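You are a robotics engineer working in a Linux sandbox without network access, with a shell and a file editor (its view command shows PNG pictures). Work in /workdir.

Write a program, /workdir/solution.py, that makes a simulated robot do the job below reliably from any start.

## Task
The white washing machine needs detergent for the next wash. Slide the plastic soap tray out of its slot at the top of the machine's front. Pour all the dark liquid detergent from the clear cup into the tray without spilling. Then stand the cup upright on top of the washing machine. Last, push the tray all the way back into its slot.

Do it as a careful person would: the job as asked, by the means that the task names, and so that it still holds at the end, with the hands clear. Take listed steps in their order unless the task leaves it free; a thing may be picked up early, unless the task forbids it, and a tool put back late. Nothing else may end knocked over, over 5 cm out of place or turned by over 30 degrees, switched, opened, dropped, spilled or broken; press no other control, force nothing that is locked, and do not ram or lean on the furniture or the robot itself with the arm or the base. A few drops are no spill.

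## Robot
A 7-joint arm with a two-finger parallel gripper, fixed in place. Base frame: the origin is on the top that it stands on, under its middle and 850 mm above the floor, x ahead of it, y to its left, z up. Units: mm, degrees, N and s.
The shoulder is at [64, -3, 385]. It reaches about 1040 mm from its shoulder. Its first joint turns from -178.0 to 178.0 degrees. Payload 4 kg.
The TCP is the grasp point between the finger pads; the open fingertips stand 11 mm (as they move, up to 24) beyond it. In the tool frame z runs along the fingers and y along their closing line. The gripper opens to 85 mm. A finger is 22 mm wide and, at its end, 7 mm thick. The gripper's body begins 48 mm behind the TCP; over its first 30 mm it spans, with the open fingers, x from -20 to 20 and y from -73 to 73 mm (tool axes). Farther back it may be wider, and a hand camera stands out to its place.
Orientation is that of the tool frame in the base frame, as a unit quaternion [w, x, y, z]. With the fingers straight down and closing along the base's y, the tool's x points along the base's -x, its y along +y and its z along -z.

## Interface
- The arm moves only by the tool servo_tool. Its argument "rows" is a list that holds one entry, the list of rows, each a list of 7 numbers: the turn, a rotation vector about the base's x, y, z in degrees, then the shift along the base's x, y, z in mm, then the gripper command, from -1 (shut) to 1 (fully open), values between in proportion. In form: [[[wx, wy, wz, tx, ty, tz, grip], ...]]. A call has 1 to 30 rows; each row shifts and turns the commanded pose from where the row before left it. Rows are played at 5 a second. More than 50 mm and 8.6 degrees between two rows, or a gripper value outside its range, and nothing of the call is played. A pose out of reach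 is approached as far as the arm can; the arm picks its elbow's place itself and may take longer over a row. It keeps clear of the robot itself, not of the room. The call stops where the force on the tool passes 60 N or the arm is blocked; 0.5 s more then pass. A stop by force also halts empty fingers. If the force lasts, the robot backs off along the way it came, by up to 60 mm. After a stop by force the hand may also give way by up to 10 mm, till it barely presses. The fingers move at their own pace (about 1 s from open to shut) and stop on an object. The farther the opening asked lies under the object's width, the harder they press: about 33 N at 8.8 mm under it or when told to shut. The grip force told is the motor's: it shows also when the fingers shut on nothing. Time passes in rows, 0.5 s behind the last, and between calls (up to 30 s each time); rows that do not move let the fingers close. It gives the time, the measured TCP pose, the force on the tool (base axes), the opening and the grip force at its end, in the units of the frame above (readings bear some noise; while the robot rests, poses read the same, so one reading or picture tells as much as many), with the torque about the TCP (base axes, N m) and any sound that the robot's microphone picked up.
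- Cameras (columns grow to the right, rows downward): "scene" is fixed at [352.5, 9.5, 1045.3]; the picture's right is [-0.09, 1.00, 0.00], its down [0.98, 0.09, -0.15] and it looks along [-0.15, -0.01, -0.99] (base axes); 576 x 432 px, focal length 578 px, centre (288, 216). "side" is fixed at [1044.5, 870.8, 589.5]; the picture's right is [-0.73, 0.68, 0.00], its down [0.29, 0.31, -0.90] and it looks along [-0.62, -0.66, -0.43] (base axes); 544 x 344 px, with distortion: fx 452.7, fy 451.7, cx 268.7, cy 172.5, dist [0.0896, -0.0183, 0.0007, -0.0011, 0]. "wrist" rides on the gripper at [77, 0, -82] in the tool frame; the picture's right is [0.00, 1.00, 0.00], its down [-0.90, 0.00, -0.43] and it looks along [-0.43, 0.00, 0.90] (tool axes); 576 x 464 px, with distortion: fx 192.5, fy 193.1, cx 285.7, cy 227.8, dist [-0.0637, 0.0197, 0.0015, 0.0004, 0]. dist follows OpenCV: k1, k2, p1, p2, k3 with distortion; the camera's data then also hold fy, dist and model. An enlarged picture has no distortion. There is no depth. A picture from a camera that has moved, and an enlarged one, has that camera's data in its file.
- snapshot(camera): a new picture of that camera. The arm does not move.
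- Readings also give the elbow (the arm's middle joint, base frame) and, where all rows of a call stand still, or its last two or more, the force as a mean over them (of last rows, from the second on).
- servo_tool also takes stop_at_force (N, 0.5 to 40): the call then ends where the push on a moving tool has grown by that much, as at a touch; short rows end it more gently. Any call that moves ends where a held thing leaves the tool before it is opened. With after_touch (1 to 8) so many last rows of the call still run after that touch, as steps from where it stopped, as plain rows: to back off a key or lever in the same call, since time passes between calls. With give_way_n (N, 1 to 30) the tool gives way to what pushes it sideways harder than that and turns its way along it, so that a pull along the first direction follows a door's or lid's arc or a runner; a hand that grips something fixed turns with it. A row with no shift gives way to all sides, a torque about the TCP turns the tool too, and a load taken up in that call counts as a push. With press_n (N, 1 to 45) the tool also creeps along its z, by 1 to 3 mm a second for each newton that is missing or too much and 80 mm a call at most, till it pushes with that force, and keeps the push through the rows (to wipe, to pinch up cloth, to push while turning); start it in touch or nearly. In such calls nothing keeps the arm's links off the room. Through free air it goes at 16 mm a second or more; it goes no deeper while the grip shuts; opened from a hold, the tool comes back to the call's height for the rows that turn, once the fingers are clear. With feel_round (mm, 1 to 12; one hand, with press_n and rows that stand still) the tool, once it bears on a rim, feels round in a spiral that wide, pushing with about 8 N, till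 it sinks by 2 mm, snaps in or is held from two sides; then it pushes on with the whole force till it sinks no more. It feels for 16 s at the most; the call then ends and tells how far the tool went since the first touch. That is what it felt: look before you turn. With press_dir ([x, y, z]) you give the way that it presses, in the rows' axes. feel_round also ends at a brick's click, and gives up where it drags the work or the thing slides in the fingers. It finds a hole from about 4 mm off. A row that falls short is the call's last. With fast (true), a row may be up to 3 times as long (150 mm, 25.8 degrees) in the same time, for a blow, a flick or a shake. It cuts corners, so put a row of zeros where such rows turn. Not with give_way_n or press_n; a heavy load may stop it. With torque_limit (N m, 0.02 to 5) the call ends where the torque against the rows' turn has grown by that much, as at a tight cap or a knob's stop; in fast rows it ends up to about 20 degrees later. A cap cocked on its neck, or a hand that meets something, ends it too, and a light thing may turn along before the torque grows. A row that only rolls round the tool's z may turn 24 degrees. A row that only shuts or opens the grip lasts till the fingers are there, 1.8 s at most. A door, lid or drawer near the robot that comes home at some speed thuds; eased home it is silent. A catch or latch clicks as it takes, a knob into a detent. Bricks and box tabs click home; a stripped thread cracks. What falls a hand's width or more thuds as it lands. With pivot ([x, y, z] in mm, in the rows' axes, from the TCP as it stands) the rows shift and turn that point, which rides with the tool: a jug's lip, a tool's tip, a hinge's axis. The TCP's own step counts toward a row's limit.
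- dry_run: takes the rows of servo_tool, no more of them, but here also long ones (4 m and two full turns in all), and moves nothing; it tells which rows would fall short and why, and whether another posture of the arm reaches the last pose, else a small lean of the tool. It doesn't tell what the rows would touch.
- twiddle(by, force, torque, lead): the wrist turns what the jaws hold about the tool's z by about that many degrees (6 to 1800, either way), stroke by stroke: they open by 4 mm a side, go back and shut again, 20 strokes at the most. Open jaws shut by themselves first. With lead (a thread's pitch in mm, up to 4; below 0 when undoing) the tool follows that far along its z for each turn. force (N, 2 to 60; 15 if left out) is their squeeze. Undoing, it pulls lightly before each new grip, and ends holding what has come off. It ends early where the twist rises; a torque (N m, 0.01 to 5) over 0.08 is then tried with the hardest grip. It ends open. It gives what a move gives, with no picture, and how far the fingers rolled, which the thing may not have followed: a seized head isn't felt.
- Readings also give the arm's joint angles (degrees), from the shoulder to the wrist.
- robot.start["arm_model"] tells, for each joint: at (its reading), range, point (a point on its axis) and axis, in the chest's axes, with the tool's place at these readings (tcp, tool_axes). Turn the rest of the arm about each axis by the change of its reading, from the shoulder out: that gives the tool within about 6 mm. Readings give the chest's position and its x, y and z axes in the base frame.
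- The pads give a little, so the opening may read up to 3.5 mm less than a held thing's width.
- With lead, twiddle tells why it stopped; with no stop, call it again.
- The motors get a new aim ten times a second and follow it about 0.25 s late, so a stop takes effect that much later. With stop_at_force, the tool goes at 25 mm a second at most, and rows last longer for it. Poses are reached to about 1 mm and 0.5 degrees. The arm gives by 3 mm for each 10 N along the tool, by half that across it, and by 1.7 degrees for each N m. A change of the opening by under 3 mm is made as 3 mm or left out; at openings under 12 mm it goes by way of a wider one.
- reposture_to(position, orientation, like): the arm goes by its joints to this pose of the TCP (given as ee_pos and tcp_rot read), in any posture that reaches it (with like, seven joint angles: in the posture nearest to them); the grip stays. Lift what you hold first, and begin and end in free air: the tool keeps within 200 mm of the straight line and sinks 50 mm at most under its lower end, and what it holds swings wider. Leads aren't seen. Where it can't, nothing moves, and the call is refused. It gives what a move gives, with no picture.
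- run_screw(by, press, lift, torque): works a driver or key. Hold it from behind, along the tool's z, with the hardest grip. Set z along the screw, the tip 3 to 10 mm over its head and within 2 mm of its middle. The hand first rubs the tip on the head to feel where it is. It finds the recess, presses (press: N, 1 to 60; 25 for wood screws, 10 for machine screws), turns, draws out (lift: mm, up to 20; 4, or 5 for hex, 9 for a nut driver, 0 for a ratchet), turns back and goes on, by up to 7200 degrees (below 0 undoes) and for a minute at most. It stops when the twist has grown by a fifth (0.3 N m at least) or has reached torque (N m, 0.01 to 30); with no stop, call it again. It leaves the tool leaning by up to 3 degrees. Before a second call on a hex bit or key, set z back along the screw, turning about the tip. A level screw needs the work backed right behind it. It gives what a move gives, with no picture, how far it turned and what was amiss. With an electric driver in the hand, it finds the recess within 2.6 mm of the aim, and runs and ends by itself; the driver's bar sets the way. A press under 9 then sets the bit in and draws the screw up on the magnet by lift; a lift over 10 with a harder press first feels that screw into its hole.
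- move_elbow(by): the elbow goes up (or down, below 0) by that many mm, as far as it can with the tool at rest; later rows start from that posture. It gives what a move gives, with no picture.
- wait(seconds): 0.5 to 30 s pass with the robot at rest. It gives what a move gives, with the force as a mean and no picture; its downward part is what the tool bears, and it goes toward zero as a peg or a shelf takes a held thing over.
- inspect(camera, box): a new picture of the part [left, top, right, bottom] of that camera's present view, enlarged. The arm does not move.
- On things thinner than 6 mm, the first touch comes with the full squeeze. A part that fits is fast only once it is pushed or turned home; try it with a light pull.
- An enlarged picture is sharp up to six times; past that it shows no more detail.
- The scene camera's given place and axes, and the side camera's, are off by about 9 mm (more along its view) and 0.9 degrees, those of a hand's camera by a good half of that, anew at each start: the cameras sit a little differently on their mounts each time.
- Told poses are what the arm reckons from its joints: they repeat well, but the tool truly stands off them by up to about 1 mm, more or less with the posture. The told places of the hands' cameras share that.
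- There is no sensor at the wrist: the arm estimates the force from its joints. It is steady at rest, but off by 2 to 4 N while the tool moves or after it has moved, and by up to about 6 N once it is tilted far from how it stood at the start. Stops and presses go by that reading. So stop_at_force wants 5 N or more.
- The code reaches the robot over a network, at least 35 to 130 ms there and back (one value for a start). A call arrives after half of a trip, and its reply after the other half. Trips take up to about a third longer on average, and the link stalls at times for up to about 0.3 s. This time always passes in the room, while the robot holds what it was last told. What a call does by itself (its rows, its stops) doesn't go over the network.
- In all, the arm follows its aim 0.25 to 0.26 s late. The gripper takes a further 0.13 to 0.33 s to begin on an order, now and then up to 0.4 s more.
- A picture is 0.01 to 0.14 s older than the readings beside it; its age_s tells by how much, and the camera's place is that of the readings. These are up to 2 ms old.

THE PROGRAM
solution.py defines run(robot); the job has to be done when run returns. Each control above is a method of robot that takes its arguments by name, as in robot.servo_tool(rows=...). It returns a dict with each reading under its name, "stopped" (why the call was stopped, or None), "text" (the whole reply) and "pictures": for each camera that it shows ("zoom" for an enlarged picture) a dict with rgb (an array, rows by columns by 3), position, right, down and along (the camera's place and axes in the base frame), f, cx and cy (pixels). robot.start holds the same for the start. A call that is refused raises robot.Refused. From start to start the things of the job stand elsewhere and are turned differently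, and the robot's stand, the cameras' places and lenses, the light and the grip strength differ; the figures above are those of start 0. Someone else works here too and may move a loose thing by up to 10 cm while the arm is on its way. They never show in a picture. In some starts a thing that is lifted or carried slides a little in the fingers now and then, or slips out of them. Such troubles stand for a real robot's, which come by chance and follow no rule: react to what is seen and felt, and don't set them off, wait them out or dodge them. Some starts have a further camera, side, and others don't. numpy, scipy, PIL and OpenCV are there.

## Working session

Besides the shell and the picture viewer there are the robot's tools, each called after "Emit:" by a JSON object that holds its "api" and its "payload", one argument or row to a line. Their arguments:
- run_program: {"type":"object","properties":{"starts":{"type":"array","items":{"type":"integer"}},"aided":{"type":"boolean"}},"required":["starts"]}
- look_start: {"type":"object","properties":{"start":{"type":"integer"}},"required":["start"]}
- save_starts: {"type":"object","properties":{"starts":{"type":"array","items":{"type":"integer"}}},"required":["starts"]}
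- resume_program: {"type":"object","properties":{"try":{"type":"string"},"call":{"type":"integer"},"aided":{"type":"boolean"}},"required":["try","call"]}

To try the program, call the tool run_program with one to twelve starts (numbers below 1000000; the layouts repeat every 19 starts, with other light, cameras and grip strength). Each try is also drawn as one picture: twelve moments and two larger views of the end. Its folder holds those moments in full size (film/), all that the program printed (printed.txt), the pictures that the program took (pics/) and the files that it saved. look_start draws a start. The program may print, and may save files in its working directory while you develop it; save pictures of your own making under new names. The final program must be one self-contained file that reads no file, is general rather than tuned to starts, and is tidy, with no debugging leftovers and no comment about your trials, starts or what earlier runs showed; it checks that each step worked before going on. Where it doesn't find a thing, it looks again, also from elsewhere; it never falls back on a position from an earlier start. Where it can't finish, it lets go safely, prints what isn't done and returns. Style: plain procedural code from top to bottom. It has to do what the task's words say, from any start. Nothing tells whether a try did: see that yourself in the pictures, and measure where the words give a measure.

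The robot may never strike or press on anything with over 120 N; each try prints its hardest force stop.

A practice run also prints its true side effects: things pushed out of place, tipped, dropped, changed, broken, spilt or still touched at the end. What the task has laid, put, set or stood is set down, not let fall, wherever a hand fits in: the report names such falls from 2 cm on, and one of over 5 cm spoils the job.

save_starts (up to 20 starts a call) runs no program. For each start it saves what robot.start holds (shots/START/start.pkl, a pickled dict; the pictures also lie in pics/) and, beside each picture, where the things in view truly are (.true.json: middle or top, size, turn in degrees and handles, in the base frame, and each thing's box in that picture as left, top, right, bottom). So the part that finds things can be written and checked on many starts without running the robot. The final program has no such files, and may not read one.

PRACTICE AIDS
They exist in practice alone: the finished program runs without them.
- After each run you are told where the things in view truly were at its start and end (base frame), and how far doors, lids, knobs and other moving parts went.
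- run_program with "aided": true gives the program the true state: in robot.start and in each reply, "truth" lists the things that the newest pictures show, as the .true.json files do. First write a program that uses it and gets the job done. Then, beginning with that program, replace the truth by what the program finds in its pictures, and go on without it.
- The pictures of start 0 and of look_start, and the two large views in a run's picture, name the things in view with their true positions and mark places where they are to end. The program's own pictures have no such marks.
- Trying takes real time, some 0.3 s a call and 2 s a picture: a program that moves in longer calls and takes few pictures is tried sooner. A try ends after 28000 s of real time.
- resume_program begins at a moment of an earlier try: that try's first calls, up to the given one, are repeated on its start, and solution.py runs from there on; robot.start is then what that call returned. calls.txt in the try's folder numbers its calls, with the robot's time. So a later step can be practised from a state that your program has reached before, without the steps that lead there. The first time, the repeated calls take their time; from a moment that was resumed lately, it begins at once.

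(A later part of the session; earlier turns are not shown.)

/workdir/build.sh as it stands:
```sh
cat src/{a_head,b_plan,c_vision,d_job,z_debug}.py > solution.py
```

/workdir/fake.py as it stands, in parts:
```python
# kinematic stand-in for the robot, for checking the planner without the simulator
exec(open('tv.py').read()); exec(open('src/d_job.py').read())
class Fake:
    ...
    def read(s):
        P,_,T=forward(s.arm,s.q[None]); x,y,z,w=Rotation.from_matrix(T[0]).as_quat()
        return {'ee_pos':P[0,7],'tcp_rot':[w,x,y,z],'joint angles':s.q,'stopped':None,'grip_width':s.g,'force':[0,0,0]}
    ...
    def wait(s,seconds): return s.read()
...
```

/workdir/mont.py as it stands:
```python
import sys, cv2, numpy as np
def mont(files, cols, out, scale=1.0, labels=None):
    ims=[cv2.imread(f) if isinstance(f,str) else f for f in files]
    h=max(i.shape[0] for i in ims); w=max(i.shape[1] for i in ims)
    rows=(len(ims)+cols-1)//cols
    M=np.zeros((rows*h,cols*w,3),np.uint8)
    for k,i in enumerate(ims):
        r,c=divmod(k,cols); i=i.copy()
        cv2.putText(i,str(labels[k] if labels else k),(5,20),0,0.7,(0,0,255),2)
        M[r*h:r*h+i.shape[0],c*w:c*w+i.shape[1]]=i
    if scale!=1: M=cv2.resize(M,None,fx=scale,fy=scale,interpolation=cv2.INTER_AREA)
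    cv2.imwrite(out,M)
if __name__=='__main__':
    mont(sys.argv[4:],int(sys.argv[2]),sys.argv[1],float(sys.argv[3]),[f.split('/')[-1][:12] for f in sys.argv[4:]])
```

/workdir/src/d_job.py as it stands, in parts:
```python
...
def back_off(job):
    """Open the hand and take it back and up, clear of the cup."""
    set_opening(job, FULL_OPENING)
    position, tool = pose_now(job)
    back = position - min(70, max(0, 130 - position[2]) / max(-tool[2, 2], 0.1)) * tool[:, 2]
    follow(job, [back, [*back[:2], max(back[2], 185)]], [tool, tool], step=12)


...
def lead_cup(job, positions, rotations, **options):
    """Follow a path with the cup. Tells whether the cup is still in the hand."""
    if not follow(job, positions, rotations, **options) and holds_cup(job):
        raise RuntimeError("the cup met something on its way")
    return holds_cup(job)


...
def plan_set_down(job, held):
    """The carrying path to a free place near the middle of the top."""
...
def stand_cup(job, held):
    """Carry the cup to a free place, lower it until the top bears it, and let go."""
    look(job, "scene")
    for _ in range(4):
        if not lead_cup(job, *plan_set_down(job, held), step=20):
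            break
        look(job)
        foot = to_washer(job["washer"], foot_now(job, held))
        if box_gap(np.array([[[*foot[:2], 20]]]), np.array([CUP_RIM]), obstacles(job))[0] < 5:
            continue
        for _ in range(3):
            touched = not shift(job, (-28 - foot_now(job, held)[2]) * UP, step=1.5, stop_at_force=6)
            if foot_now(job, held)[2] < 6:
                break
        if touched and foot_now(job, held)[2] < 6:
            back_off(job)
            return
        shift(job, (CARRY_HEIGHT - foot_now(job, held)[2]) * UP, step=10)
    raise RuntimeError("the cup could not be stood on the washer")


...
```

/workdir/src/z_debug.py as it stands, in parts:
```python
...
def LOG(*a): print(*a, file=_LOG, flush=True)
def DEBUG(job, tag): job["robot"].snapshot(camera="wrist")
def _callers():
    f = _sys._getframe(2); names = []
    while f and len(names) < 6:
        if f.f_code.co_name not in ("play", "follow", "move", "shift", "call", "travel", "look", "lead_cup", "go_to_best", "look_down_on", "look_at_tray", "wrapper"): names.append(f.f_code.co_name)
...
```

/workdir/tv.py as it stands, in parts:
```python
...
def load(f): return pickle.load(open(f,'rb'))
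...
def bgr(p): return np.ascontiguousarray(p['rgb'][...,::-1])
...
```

View /workdir/runs/013_start0/film.png

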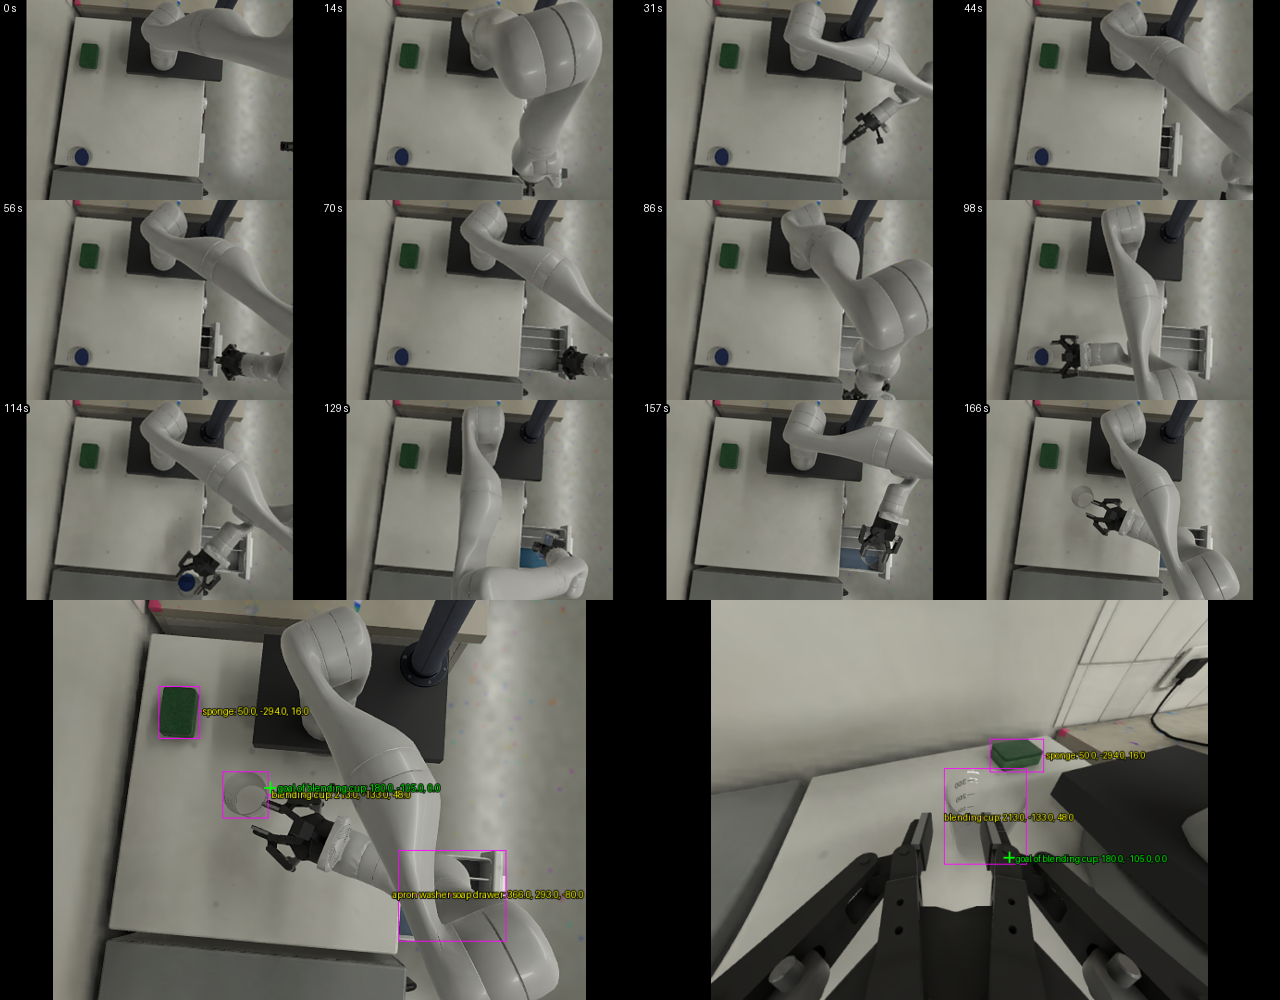

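```bash
cd /workdir; cat tv.py; ls runs/013_start0 runs/013_start0/pics runs/013_start0/film; tail -5 runs/013_start0/calls.txt | cut -c1-400; cut -c1-200 runs/013_start5/log.txt | grep -v "repos\|PULLTEST"
```

```text
import cv2
import json,pickle,os,sys,time,glob
exec(''.join(open('src/'+f).read() for f in ['a_head.py','b_plan.py','c_vision.py']))
np.set_printoptions(precision=2,suppress=True,linewidth=200)
from mont import mont
def load(f): return pickle.load(open(f,'rb'))
def shot(i):
    T=json.load(open(f'shots/{i}/pics/000_scene.true.json'))['things']; st=load(f'shots/{i}/start.pkl')
    t=[x for x in T if 'top' in x['name']][0]; c=[x for x in T if 'cup' in x['name']]
    return st,washer_at(*t['top'][:2],t['yaw']),np.array(c[0]['centre'])*[1,1,0] if c else None,T
IDS=sorted(map(int,os.listdir('shots')))
def bgr(p): return np.ascontiguousarray(p['rgb'][...,::-1])
def pose_of(r): return pose_now({'reading':r})
def dots(im,p,pts,s=1,col=(0,0,255),o=(0,0)):
    r,c=pixels_of(p,pts)
    for a,b in zip(r.ravel(),c.ravel()): cv2.circle(im,(int(round((b+.5-o[0])*s-.5)),int(round((a+.5-o[1])*s-.5))),1,col,-1)
_OFF={}
def kept(f):
    k=load(f); i=int(f.split('start')[1].split('/')[0]); pos,T=pose_of(k['r'])
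    if i not in _OFF:
        st=shot(i)[0]; _OFF[i]=camera_offset(st['pictures']['wrist'],*pose_of(st))[0]
    if 'scene' not in f: k['pic']['position']=k['pic']['position']+T@_OFF[i]
    return k
runs/013_start0:
calls.txt
film
film.png
k001_locate_washer_wrist.pkl
k002_measure_tray_wrist.pkl
k003_measure_tray_wrist.pkl
k004_find_cup_scene.pkl
k005_take_cup_wrist.pkl
k006_take_cup_wrist.pkl
k007_take_cup_wrist.pkl
k008_take_cup_wrist.pkl
k009_DEBUG_wrist.pkl
k010_detergent_in_hand_wrist.pkl
k011_stand_cup_scene.pkl
log.txt
pics
printed.txt
solution.py

runs/013_start0/film:
00_0s.png
01_14s.png
02_31s.png
03_44s.png
04_56s.png
05_70s.png
06_86s.png
07_98s.png
08_114s.png
09_129s.png
10_157s.png
11_166s.png

runs/013_start0/pics:
000_scene.json
000_scene.png
000_side.json
000_side.png
000_wrist.json
000_wrist.png
005_wrist.json
005_wrist.png
034_wrist.json
034_wrist.png
052_wrist.json
052_wrist.png
054_scene.json
054_scene.png
062_wrist.json
062_wrist.png
065_wrist.json
065_wrist.png
069_wrist.json
069_wrist.png
072_wrist.json
072_wrist.png
086_wrist.json
086_wrist.png
091_wrist.json
091_wrist.png
093_scene.json
093_scene.png
70 156.4 s snapshot
71 157.2 s servo_tool
72 157.3 s snapshot
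73 164.1 s servo_tool
74 165.9 s servo_tool
   > camera_offset ([5.3, -5.2, 0.1], 0.93)
   > washer_guesses [(2.68, [732.0, 48.0], 0), (2.49, [734.0, 46.0], 358), (1.64, [732.0, 120.0], 0)]
   > route 2
#3 9.5 locate_washer/set_opening servo p[-189.8, -175.3, 175.3] F[-2, -2, -2] w85.1/0.0 q[-12, 40, 5, 94, -5, 46, -71]   
#4 10.3 run/locate_washer servo p[-189.8, -175.3, 175.3] F[-2, -1, -2] w85.1/0.1 q[-12, 41, 5, 94, -5, 46, -71]   
#5 picture k001 wrist
   > fit_washer ([720.8, 55.4], -0.08, 0.85)
#6 13.1 pull_handle/set_opening servo p[-178.3, -182.9, 175.3] F[-2, -1, -2] w45.2/0.0 q[-12, 41, 5, 94, -5, 46, -71]   
   > route 5
#12 26.5 open_tray/pull_handle servo p[-247.2, -343.7, -72.4] F[-2, -1, 1] w45.2/0.0 q[-68, 101, 0, 56, -63, 83, 85]   
#13 29.1 open_tray/pull_handle servo p[-217.9, -313.5, -84.9] F[-1, -2, 1] w45.2/0.0 q[-65, 102, -2, 58, -65, 79, 86]   
#14 30.7 pull_handle/set_opening servo p[-218.1, -315.0, -87.1] F[-1, -6, 1] w29.3/24.8 q[-65, 102, -2, 57, -65, 79, 86]   
CATCH [5, 8, 11, 11, 7] grip 24.7 lean 23.0
#20 38.6 open_tray/pull_handle servo p[-218.1, -387.1, -87.3] F[-3, 3, -9] w28.9/24.3 q[-67, 108, 0, 35, -62, 89, 72]   
#21 42.0 pull_handle/set_opening servo p[-218.3, -386.9, -88.7] F[-2, -1, 1] w44.5/0.0 q[-67, 108, 0, 35, -62, 89, 73]   
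#22 43.5 open_tray/pull_handle servo p[-241.3, -412.3, -74.2] F[-1, -2, 1] w44.5/0.1 q[-70, 108, 0, 32, -61, 92, 71]   
   > route 4
#27 55.6 measure_tray/set_opening servo p[-189.8, -227.5, 174.9] F[0, -2, 0] w84.7/0.0 q[-16, 41, 7, 94, -6, 46, -64]   
#28 56.4 open_tray/measure_tray servo p[-189.8, -227.4, 174.9] F[0, -2, 0] w84.7/0.1 q[-16, 41, 7, 94, -6, 46, -64]   
#29 picture k002 wrist
   > fit_tray (72.5, 0.8)
#30 59.1 draw_tray_out/set_opening servo p[-189.8, -227.5, 174.9] F[0, -2, 0] w0.0/20.4 q[-16, 41, 7, 94, -6, 46, -64]   
   > route 2
#33 63.5 open_tray/draw_tray_out servo p[-232.0, -342.5, 47.7] F[-1, -1, 0] w0.0/20.9 q[-46, 66, -2, 71, -18, 62, -35]   
#34 67.7 open_tray/draw_tray_out servo p[-231.4, -304.1, -33.9] F[-1, -1, 0] w0.0/20.7 q[-43, 73, -3, 74, -19, 52, -34]   
#35 72.5 open_tray/draw_tray_out servo p[-231.5, -407.7, -33.4] F[0, 2, 0] w0.0/15.2 q[-49, 80, 0, 53, -17, 67, -32]   
#36 76.8 open_tray/draw_tray_out servo p[-231.7, -444.6, -33.2] F[-2, 3, 1] w0.0/15.2 q[-50, 84, 0, 42, -17, 75, -32] stopped in row 19: the force on the tool changed by as much as was ask  
#37 78.0 open_tray/draw_tray_out servo p[-231.6, -432.6, -33.5] F[0, 0, 1] w0.0/20.1 q[-50, 82, 0, 45, -17, 73, -32]   
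#38 79.4 open_tray/draw_tray_out servo p[-232.0, -470.6, 48.3] F[-2, 0, 0] w0.0/19.8 q[-52, 79, 1, 38, -16, 84, -33]   
   > route 2
#41 85.4 measure_tray/set_opening servo p[-189.5, -314.9, 175.2] F[-1, 0, -1] w85.1/0.1 q[-26, 44, 5, 85, -4, 51, -58]   
#42 86.2 open_tray/measure_tray servo p[-189.5, -314.9, 175.2] F[-1, 0, -1] w85.1/0.1 q[-26, 44, 5, 85, -4, 51, -58]   
#43 picture k003 wrist
   > fit_tray (200.5, 0.6)
#44 87.1 take_cup/find_cup servo p[-189.5, -314.9, 175.2] F[-1, 0, -1] w85.1/0.1 q[-26, 44, 5, 85, -4, 51, -58]   
#45 picture k004 scene
   > cup_in ([510.1, -179.9], [-210.4, -235.6])
#46 89.6 go_before_cup/set_opening servo p[-189.5, -314.9, 175.2] F[-1, 0, -1] w85.1/0.2 q[-26, 44, 5, 85, -4, 51, -58]   cpu 1.2
   > route 4
#51 99.6 empty_cup/take_cup servo p[-309.3, -278.1, 185.2] F[-1, -1, -1] w85.1/0.1 q[-76, 58, 0, 124, 98, -70, 2]   
#52 picture k005 wrist
   > cup_in ([524.9, -169.2], [-195.6, -224.8])
#53 101.6 empty_cup/take_cup servo p[-294.7, -267.3, 96.9] F[-2, -2, 0] w85.1/0.0 q[-74, 73, -1, 118, 93, -68, 11]   
#54 102.4 empty_cup/take_cup servo p[-295.0, -267.6, 97.3] F[-3, -1, 1] w85.1/0.0 q[-74, 72, -1, 118, 93, -68, 11]   
#55 picture k006 wrist
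   > cup_in ([524.3, -168.7], [-196.2, -224.3])
#56 105.8 empty_cup/take_cup servo p[-247.7, -246.9, 78.1] F[-3, -1, 1] w85.1/0.1 q[-69, 76, -5, 117, 85, -66, 13]   
#57 106.6 empty_cup/take_cup servo p[-247.7, -247.1, 78.2] F[-3, -1, 1] w85.1/0.1 q[-69, 76, -5, 117, 85, -66, 13]   
#58 picture k007 wrist
   > cup_in ([524.6, -168.1], [-195.9, -223.8])
#59 110.0 empty_cup/take_cup servo p[-199.5, -225.9, 58.8] F[0, -2, 0] w85.1/0.0 q[-63, 79, -9, 114, 78, -63, 14]   
#60 110.8 empty_cup/take_cup servo p[-199.8, -226.3, 59.0] F[0, -2, 0] w85.1/0.1 q[-63, 79, -9, 114, 78, -63, 14]   
#61 picture k008 wrist
   > cup_in ([524.7, -167.8], [-195.8, -223.5])
#62 113.5 take_cup/set_opening servo p[-200.0, -226.6, 59.8] F[-2, -2, 3] w72.6/23.5 q[-63, 79, -9, 114, 78, -64, 14]   
#63 115.1 empty_cup/take_cup servo p[-200.3, -227.1, 84.4] F[-1, -1, -2] w72.6/23.6 q[-64, 75, -9, 116, 78, -63, 13]   
#64 120.8 empty_cup/pour servo p[-231.7, -370.7, 109.2] F[-1, -1, 0] w72.6/23.7 q[-68, 74, 0, 81, 113, -79, -25]   
#65 125.4 empty_cup/pour servo p[-280.6, -409.9, 64.8] F[-2, -1, -3] w72.6/23.4 q[-45, 58, 20, 92, 122, -52, -40]   
#66 132.0 empty_cup/pour servo p[-268.5, -400.4, 40.1] F[0, -1, 0] w72.6/22.7 q[-10, 67, 44, 87, 141, -47, -79]   
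#67 138.7 empty_cup/pour servo p[-242.5, -379.0, 50.3] F[-1, 0, -3] w72.6/23.2 q[7, 92, 66, 58, 155, -79, -109]   
#68 149.3 empty_cup/pour wait p[-242.6, -378.9, 50.4] F[-1, 0, -3] w72.6/22.8 q[7, 92, 66, 58, 155, -79, -109]   
#69 picture k009 wrist
#70 156.0 empty_cup/pour servo p[-276.4, -405.9, 64.1] F[-1, -2, 1] w72.6/23.2 q[-65, 74, 11, 80, 113, -78, -24]   
#71 158.4 empty_cup/pour servo p[-251.9, -386.5, 110.3] F[-1, -2, 0] w72.6/23.2 q[-67, 75, 7, 79, 111, -85, -24]   
#72 159.2 pour/detergent_in_hand servo p[-251.7, -386.4, 109.0] F[-1, -2, 1] w72.6/22.9 q[-67, 75, 7, 79, 111, -85, -24]   
#73 picture k010 wrist
   > detergent_in_hand False
#74 160.1 run/stand_cup servo p[-251.7, -386.5, 109.1] F[-1, -2, 1] w72.6/22.5 q[-67, 75, 7, 79, 111, -85, -24]   
#75 picture k011 scene
#76 167.0 run/stand_cup servo p[-69.4, -143.5, 109.0] F[-3, -2, 0] w72.6/23.1 q[-43, 71, -9, 100, 80, -60, -8]   
#77 170.6 run/stand_cup servo p[-34.0, -5.1, 99.1] F[0, -1, 2] w72.6/22.3 q[-29, 74, -16, 106, 56, -57, 8]   
#78 171.4 run/stand_cup servo p[-33.9, -5.2, 99.5] F[0, -1, 2] w72.6/23.2 q[-29, 74, -16, 106, 56, -57, 8]   
#79 picture k012 wrist
#80 178.1 run/stand_cup servo p[-33.4, -4.8, 59.9] F[-3, 0, 2] w72.6/23.2 q[-29, 79, -16, 103, 57, -58, 10] stopped in row 30: the force on the tool changed by as much as was ask  
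#81 179.9 back_off/set_opening servo p[-34.4, -5.1, 59.7] F[-2, -2, 0] w85.1/0.1 q[-29, 79, -16, 103, 57, -58, 10]   
#82 183.4 stand_cup/back_off servo p[-88.6, -43.7, 184.8] F[-2, -2, -1] w85.1/0.1 q[-37, 61, -16, 119, 62, -57, 5]   
#83 picture k013 wrist
#84 186.1 push_tray_home/set_opening servo p[-88.6, -43.8, 184.6] F[-2, -2, -1] w0.0/18.2 q[-37, 61, -16, 119, 62, -57, 5]   
   > route 4
#89 197.1 shut_tray/push_tray_home servo p[-202.5, -525.7, 34.3] F[-2, 1, 0] w0.0/18.3 q[-64, 80, -1, 46, -41, 69, -14]   
#90 200.5 shut_tray/push_tray_home servo p[-202.0, -525.9, -36.1] F[-2, -1, 0] w0.0/18.3 q[-64, 89, -2, 39, -41, 68, -13]   
#91 207.0 shut_tray/push_tray_home servo p[-202.7, -378.5, -36.0] F[-1, -3, 0] w0.0/17.7 q[-61, 77, -9, 79, -50, 42, 4]   
#92 210.2 shut_tray/push_tray_home servo p[-202.5, -315.6, -36.5] F[-2, -2, 0] w0.0/18.2 q[-62, 75, -15, 90, -55, 32, 11]   
#93 215.4 shut_tray/push_tray_home servo p[-203.4, -299.1, -35.2] F[1, -2, 0] w0.0/18.1 q[-64, 75, -21, 96, -60, 22, 17] stopped in row 23: the force on the tool changed by as much as was ask {'heard'
#94 217.6 shut_tray/push_tray_home servo p[-203.6, -338.5, 34.6] F[-2, 0, 0] w0.0/17.5 q[-60, 66, -11, 90, -51, 40, 3]   
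   > route 3
#98 226.4 measure_tray/set_opening servo p[-190.5, -174.8, 175.4] F[-1, 0, -2] w85.1/0.1 q[-16, 39, -2, 97, 2, 44, -78]   
#99 227.2 shut_tray/measure_tray servo p[-190.5, -174.8, 175.4] F[-1, 0, -2] w85.1/0.0 q[-16, 39, -2, 97, 2, 44, -78]   
#100 picture k014 wrist
   > fit_tray (0.0, 0.66)
```

```bash
cd /workdir; cat mont.py; cat > t10.py <<'E'
exec(open('tv.py').read())
ims=[]
for f in ['runs/013_start0/k008_take_cup_wrist.pkl','runs/013_start0/k009_DEBUG_wrist.pkl','runs/013_start0/k010_detergent_in_hand_wrist.pkl','runs/013_start5/k008_take_cup_wrist.pkl','runs/013_start5/k009_DEBUG_wrist.pkl','runs/013_start5/k010_detergent_in_hand_wrist.pkl']:
    k=load(f); im=bgr(k['pic'])[100:400,140:440]; ims.append(cv2.resize(im,None,fx=1.6,fy=1.6,interpolation=cv2.INTER_CUBIC))
cv2.imwrite('v/a.png',np.vstack([np.hstack(ims[:3]),np.hstack(ims[3:])]))
E
python3 t10.py
```

```text
import sys, cv2, numpy as np
def mont(files, cols, out, scale=1.0, labels=None):
    ims=[cv2.imread(f) if isinstance(f,str) else f for f in files]
    h=max(i.shape[0] for i in ims); w=max(i.shape[1] for i in ims)
    rows=(len(ims)+cols-1)//cols
    M=np.zeros((rows*h,cols*w,3),np.uint8)
    for k,i in enumerate(ims):
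        r,c=divmod(k,cols); i=i.copy()
        cv2.putText(i,str(labels[k] if labels else k),(5,20),0,0.7,(0,0,255),2)
        M[r*h:r*h+i.shape[0],c*w:c*w+i.shape[1]]=i
    if scale!=1: M=cv2.resize(M,None,fx=scale,fy=scale,interpolation=cv2.INTER_AREA)
    cv2.imwrite(out,M)
if __name__=='__main__':
    mont(sys.argv[4:],int(sys.argv[2]),sys.argv[1],float(sys.argv[3]),[f.split('/')[-1][:12] for f in sys.argv[4:]])
```

View /workdir/v/a.png

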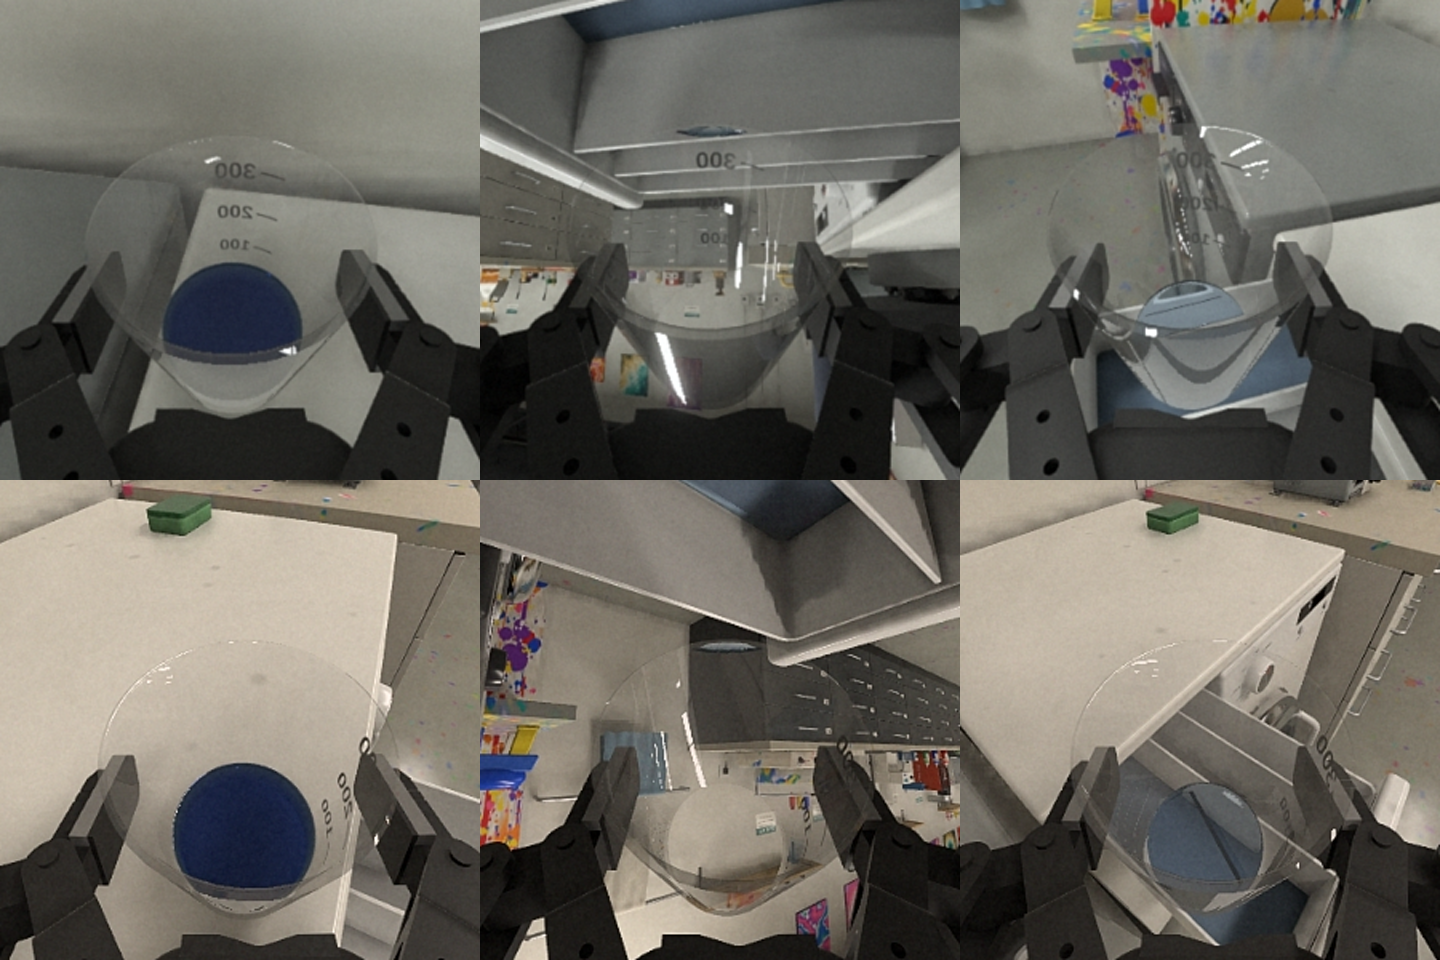

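```bash
cd /workdir; cat > t10.py <<'E'
exec(open('tv.py').read())
a=bgr(load('runs/013_start5/k013_DEBUG_wrist.pkl')['pic'])
b=cv2.imread('runs/013_start5/film/'+sorted(os.listdir('runs/013_start5/film'))[-1]); print(b.shape)
c=cv2.imread('runs/013_start0/film/11_166s.png'); print(c.shape)
d=bgr(load('runs/013_start5/k014_measure_tray_wrist.pkl')['pic'])
mont([a,b,c,d],2,'v/a.png',1.3)
E
python3 t10.py; grep -n "w[0-9.]*/" runs/009_start0/log.txt | cut -c1-150 | sed -n 30,70p
```

```text
(400, 640, 3)
(400, 640, 3)grep: runs/009_start0/log.txt: No such file or directory
```

View /workdir/v/a.png

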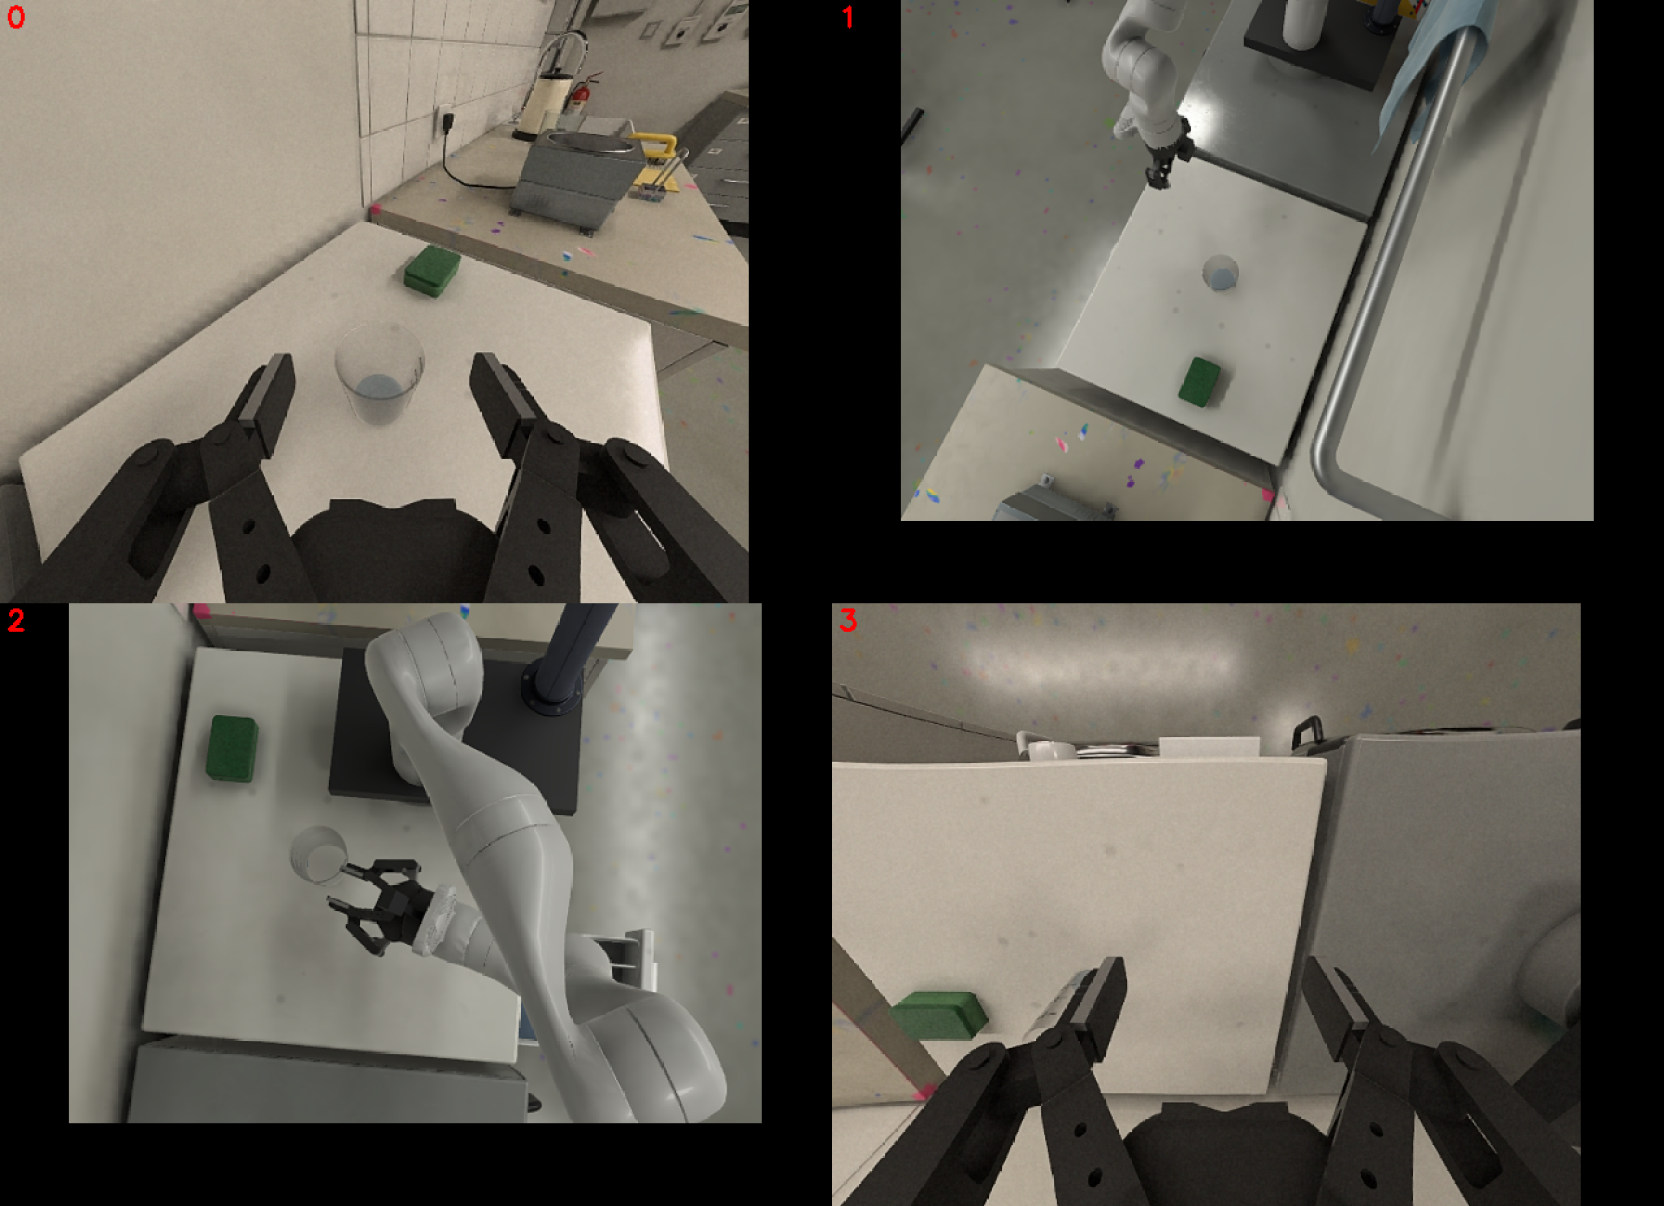

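```bash
cd /workdir; python3 - <<'E'
s=open('src/d_job.py').read()
s=s.replace('''        if not lead_cup(job, *plan_set_down(job, held), step=20):
            break
''','''        if not lead_cup(job, *plan_set_down(job, held), step=20):
            DEBUG(job, "lost")
            back_off(job)
            return
''')
open('src/d_job.py','w').write(s)
s=open('src/z_debug.py').read()
s=s.replace('''def DEBUG(job, tag): job["robot"].snapshot(camera="wrist")''','''def DEBUG(job, tag):
    job["robot"].snapshot(camera="wrist")
    if tag == "pour": job["robot"].wait(seconds=25); job["robot"].snapshot(camera="wrist")
    else: job["robot"].snapshot(camera="scene")''')
open('src/z_debug.py','w').write(s)
E
sh build.sh
```

```text
(no output)
```

Emit:
{"api": "run_program", "payload": {
  "starts": [1,2,3,4,6,8]
}}

```text
start 1: the program ran to its end; ended at 251 s after 103 calls; force stops 0; side effects: none; picture: runs/014_start1/film.png
truly, at the start (base frame, mm): apron washer soap drawer middle [408.0, 277.0, -80.0], slid to 0.0 (shut 0.0, open 200.0); blending cup middle [497.0, 438.0, 48.0], turned -97.0 degrees; apron washer top top [399.0, 548.0, 0.0], turned 45.0 degrees
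truly, at the end (base frame, mm): apron washer soap drawer middle [408.0, 277.0, -80.0], slid to 0.0 (shut 0.0, open 200.0); blending cup middle [255.0, 575.0, 48.0], turned -77.0 degrees; apron washer top top [399.0, 548.0, 0.0], turned 45.0 degrees; apron washer program dial middle [601.0, 340.0, -73.0], turned to -0.0 degrees (shut 0.0, open 315.0); sponge middle [509.0, 622.0, 16.0]
truly, parts that move: apron washer soap drawer slides from 0 (shut) to 200 (open) mm: 0 at the start, 0 to 200 on the way, 0 at the end; apron dryer start button slides from 0 (shut) to 2 (open) mm: -0 at the start, -0 to -0 on the way, -0 at the end; apron dryer power button slides from 0 (shut) to 2 (open) mm: -0 at the start, -0 to -0 on the way, -0 at the end; apron washer program dial turns from 0 (shut) to 315 (open) degrees: -0 at the start, -0 to -0 on the way, -0 at the end; apron washer power button slides from 0 (shut) to 2 (open) mm: -0 at the start, -0 to -0 on the way, -0 at the end; apron washer door turns from 0 (shut) to 130 (open) degrees: 0 at the start, 0 to 0 on the way, 0 at the end; apron dryer program dial turns from 0 (shut) to 315 (open) degrees: -0 at the start, -0 to -0 on the way, -0 at the end; apron washer start button slides from 0 (shut) to 2 (open) mm: -0 at the start, -0 to -0 on the way, -0 at the end

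start 2: the program ran to its end; ended at 254 s after 104 calls; force stops 0; side effects: none; picture: runs/014_start2/film.png
truly, at the start (base frame, mm): apron washer soap drawer middle [408.0, 348.0, -80.0], slid to 0.0 (shut 0.0, open 200.0); blending cup middle [527.0, 506.0, 48.0], turned -69.0 degrees; apron washer top top [399.0, 619.0, 0.0], turned 45.0 degrees; apron dryer start button middle [354.0, 148.0, -89.0], slid to -0.0 (shut 0.0, open 2.0); apron dryer power button middle [280.0, 73.0, -89.0], slid to -0.0 (shut 0.0, open 2.0)
truly, at the end (base frame, mm): apron washer soap drawer middle [408.0, 348.0, -80.0], slid to 0.0 (shut 0.0, open 200.0); blending cup middle [548.0, 513.0, 48.0], turned -100.0 degrees; apron washer top top [399.0, 619.0, 0.0], turned 45.0 degrees; apron washer program dial middle [601.0, 411.0, -73.0], turned to -0.0 degrees (shut 0.0, open 315.0); apron dryer start button middle [354.0, 148.0, -89.0], slid to -0.0 (shut 0.0, open 2.0); sponge middle [423.0, 706.0, 16.0]; apron dryer power button middle [280.0, 73.0, -89.0], slid to -0.0 (shut 0.0, open 2.0); apron washer power button middle [704.0, 526.0, -89.0], slid to -0.0 (shut 0.0, open 2.0)
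truly, parts that move: apron washer soap drawer slides from 0 (shut) to 200 (open) mm: 0 at the start, 0 to 200 on the way, 0 at the end; apron dryer start button slides from 0 (shut) to 2 (open) mm: -0 at the start, -0 to -0 on the way, -0 at the end; apron dryer power button slides from 0 (shut) to 2 (open) mm: -0 at the start, -0 to -0 on the way, -0 at the end; apron washer program dial turns from 0 (shut) to 315 (open) degrees: -0 at the start, -0 to -0 on the way, -0 at the end; apron washer power button slides from 0 (shut) to 2 (open) mm: -0 at the start, -0 to -0 on the way, -0 at the end; apron washer start button slides from 0 (shut) to 2 (open) mm: -0 at the start, -0 to -0 on the way, -0 at the end; apron washer door turns from 0 (shut) to 130 (open) degrees: 0 at the start, 0 to 0 on the way, 0 at the end; apron dryer program dial turns from 0 (shut) to 315 (open) degrees: -0 at the start, -0 to -0 on the way, -0 at the end

start 3: the program ran to its end; ended at 245 s after 102 calls; force stops 0; side effects: blend cup tipped; blend cup was dropped, not set down; picture: runs/014_start3/film.png
truly, at the start (base frame, mm): apron washer soap drawer middle [479.0, 277.0, -80.0], slid to 0.0 (shut 0.0, open 200.0); blending cup middle [395.0, 316.0, 48.0], turned -100.0 degrees; apron washer top top [470.0, 548.0, 0.0], turned 45.0 degrees; apron washer program dial middle [671.0, 340.0, -73.0], turned to -0.0 degrees (shut 0.0, open 315.0); apron dryer start button middle [425.0, 77.0, -89.0], slid to -0.0 (shut 0.0, open 2.0)
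truly, at the end (base frame, mm): 
truly, parts that move: apron washer soap drawer slides from 0 (shut) to 200 (open) mm: 0 at the start, 0 to 200 on the way, 200 at the end; apron washer program dial turns from 0 (shut) to 315 (open) degrees: -0 at the start, -0 to -0 on the way, -0 at the end; apron dryer start button slides from 0 (shut) to 2 (open) mm: -0 at the start, -0 to -0 on the way, -0 at the end; apron dryer power button slides from 0 (shut) to 2 (open) mm: -0 at the start, -0 to -0 on the way, -0 at the end; apron washer power button slides from 0 (shut) to 2 (open) mm: -0 at the start, -0 to -0 on the way, -0 at the end; apron washer start button slides from 0 (shut) to 2 (open) mm: -0 at the start, -0 to -0 on the way, -0 at the end; apron washer door turns from 0 (shut) to 130 (open) degrees: 0 at the start, 0 to 0 on the way, 0 at the end; apron dryer program dial turns from 0 (shut) to 315 (open) degrees: -0 at the start, -0 to -0 on the way, -0 at the end

start 4: the program ran to its end; ended at 258 s after 106 calls; force stops 0; side effects: none; picture: runs/014_start4/film.png
truly, at the start (base frame, mm): apron washer soap drawer middle [444.0, 242.0, -80.0], slid to 0.0 (shut 0.0, open 200.0); blending cup middle [388.0, 490.0, 48.0], turned 91.0 degrees; apron washer top top [435.0, 513.0, 0.0], turned 45.0 degrees; paint rag middle [72.0, 423.0, 590.0], its own corners [[5.0, 336.0, 448.0], [159.0, 488.0, 445.0], [129.0, 516.0, 504.0], [-20.0, 359.0, 505.0]], 11% lying open; sponge middle [554.0, 578.0, 16.0]
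truly, at the end (base frame, mm): apron washer soap drawer middle [444.0, 242.0, -80.0], slid to 0.0 (shut 0.0, open 200.0); blending cup middle [332.0, 407.0, 48.0], turned 107.0 degrees; apron washer top top [435.0, 513.0, 0.0], turned 45.0 degrees; apron washer program dial middle [636.0, 305.0, -73.0], turned to -0.0 degrees (shut 0.0, open 315.0); apron dryer start button middle [390.0, 42.0, -89.0], slid to -0.0 (shut 0.0, open 2.0); sponge middle [554.0, 578.0, 16.0]; apron dryer power button middle [316.0, -33.0, -89.0], slid to -0.0 (shut 0.0, open 2.0); apron washer power button middle [740.0, 420.0, -89.0], slid to -0.0 (shut 0.0, open 2.0)
truly, parts that move: apron washer soap drawer slides from 0 (shut) to 200 (open) mm: 0 at the start, 0 to 200 on the way, 0 at the end; apron washer program dial turns from 0 (shut) to 315 (open) degrees: -0 at the start, -0 to -0 on the way, -0 at the end; apron dryer start button slides from 0 (shut) to 2 (open) mm: -0 at the start, -0 to -0 on the way, -0 at the end; apron washer power button slides from 0 (shut) to 2 (open) mm: -0 at the start, -0 to -0 on the way, -0 at the end; apron dryer power button slides from 0 (shut) to 2 (open) mm: -0 at the start, -0 to -0 on the way, -0 at the end; apron washer start button slides from 0 (shut) to 2 (open) mm: -0 at the start, -0 to -0 on the way, -0 at the end; apron washer door turns from 0 (shut) to 130 (open) degrees: 0 at the start, 0 to 0 on the way, 0 at the end; apron dryer program dial turns from 0 (shut) to 315 (open) degrees: -0 at the start, -0 to -0 on the way, -0 at the end

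start 6: the program ran to its end; ended at 264 s after 108 calls; force stops 0; side effects: none; picture: runs/014_start6/film.png
truly, at the start (base frame, mm): apron washer soap drawer middle [444.0, 312.0, -80.0], slid to 0.0 (shut 0.0, open 200.0); blending cup middle [215.0, 586.0, 48.0], turned 171.0 degrees; apron washer top top [435.0, 583.0, 0.0], turned 45.0 degrees; apron washer program dial middle [636.0, 375.0, -73.0], turned to -0.0 degrees (shut 0.0, open 315.0); apron dryer start button middle [390.0, 112.0, -89.0], slid to -0.0 (shut 0.0, open 2.0); apron dryer power button middle [316.0, 38.0, -89.0], slid to -0.0 (shut 0.0, open 2.0)
truly, at the end (base frame, mm): apron washer soap drawer middle [444.0, 312.0, -80.0], slid to 0.0 (shut 0.0, open 200.0); blending cup middle [496.0, 568.0, 48.0], turned 105.0 degrees; apron washer top top [435.0, 583.0, 0.0], turned 45.0 degrees; apron washer program dial middle [636.0, 375.0, -73.0], turned to -0.0 degrees (shut 0.0, open 315.0); apron dryer start button middle [390.0, 112.0, -89.0], slid to -0.0 (shut 0.0, open 2.0); apron dryer power button middle [316.0, 38.0, -89.0], slid to -0.0 (shut 0.0, open 2.0)
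truly, parts that move: apron washer soap drawer slides from 0 (shut) to 200 (open) mm: 0 at the start, 0 to 200 on the way, 0 at the end; apron washer program dial turns from 0 (shut) to 315 (open) degrees: -0 at the start, -0 to -0 on the way, -0 at the end; apron dryer start button slides from 0 (shut) to 2 (open) mm: -0 at the start, -0 to -0 on the way, -0 at the end; apron dryer power button slides from 0 (shut) to 2 (open) mm: -0 at the start, -0 to -0 on the way, -0 at the end; apron dryer program dial turns from 0 (shut) to 315 (open) degrees: -0 at the start, -0 to -0 on the way, -0 at the end; apron washer door turns from 0 (shut) to 130 (open) degrees: 0 at the start, 0 to 0 on the way, 0 at the end; apron washer power button slides from 0 (shut) to 2 (open) mm: -0 at the start, -0 to -0 on the way, -0 at the end; apron washer start button slides from 0 (shut) to 2 (open) mm: -0 at the start, -0 to -0 on the way, -0 at the end

start 8: the program ran to its end; ended at 277 s after 112 calls; force stops 0; side effects: none; picture: runs/014_start8/film.png
truly, at the start (base frame, mm): apron washer soap drawer middle [373.0, 312.0, -80.0], slid to 0.0 (shut 0.0, open 200.0); blending cup middle [252.0, 400.0, 48.0], turned 28.0 degrees; apron washer top top [364.0, 583.0, 0.0], turned 45.0 degrees; apron washer program dial middle [565.0, 375.0, -73.0], turned to -0.0 degrees (shut 0.0, open 315.0); sponge middle [483.0, 649.0, 16.0]; apron dryer start button middle [319.0, 112.0, -89.0], slid to -0.0 (shut 0.0, open 2.0); apron washer power button middle [669.0, 491.0, -89.0], slid to -0.0 (shut 0.0, open 2.0)
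truly, at the end (base frame, mm): apron washer soap drawer middle [373.0, 312.0, -80.0], slid to 0.0 (shut 0.0, open 200.0); blending cup middle [221.0, 691.0, 48.0], turned -22.0 degrees; apron washer top top [364.0, 583.0, 0.0], turned 45.0 degrees; apron washer program dial middle [565.0, 375.0, -73.0], turned to -0.0 degrees (shut 0.0, open 315.0); apron dryer start button middle [319.0, 112.0, -89.0], slid to -0.0 (shut 0.0, open 2.0); sponge middle [483.0, 649.0, 16.0]; apron dryer power button middle [245.0, 38.0, -89.0], slid to -0.0 (shut 0.0, open 2.0); apron washer power button middle [669.0, 491.0, -89.0], slid to -0.0 (shut 0.0, open 2.0)
truly, parts that move: apron washer soap drawer slides from 0 (shut) to 200 (open) mm: 0 at the start, 0 to 200 on the way, 0 at the end; apron washer program dial turns from 0 (shut) to 315 (open) degrees: -0 at the start, -0 to -0 on the way, -0 at the end; apron dryer start button slides from 0 (shut) to 2 (open) mm: -0 at the start, -0 to -0 on the way, -0 at the end; apron washer power button slides from 0 (shut) to 2 (open) mm: -0 at the start, -0 to -0 on the way, -0 at the end; apron dryer power button slides from 0 (shut) to 2 (open) mm: -0 at the start, -0 to -0 on the way, -0 at the end; apron washer start button slides from 0 (shut) to 2 (open) mm: -0 at the start, -0 to -0 on the way, -0 at the end; apron washer door turns from 0 (shut) to 130 (open) degrees: 0 at the start, 0 to 0 on the way, 0 at the end; apron dryer program dial turns from 0 (shut) to 315 (open) degrees: -0 at the start, -0 to -0 on the way, -0 at the end
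```

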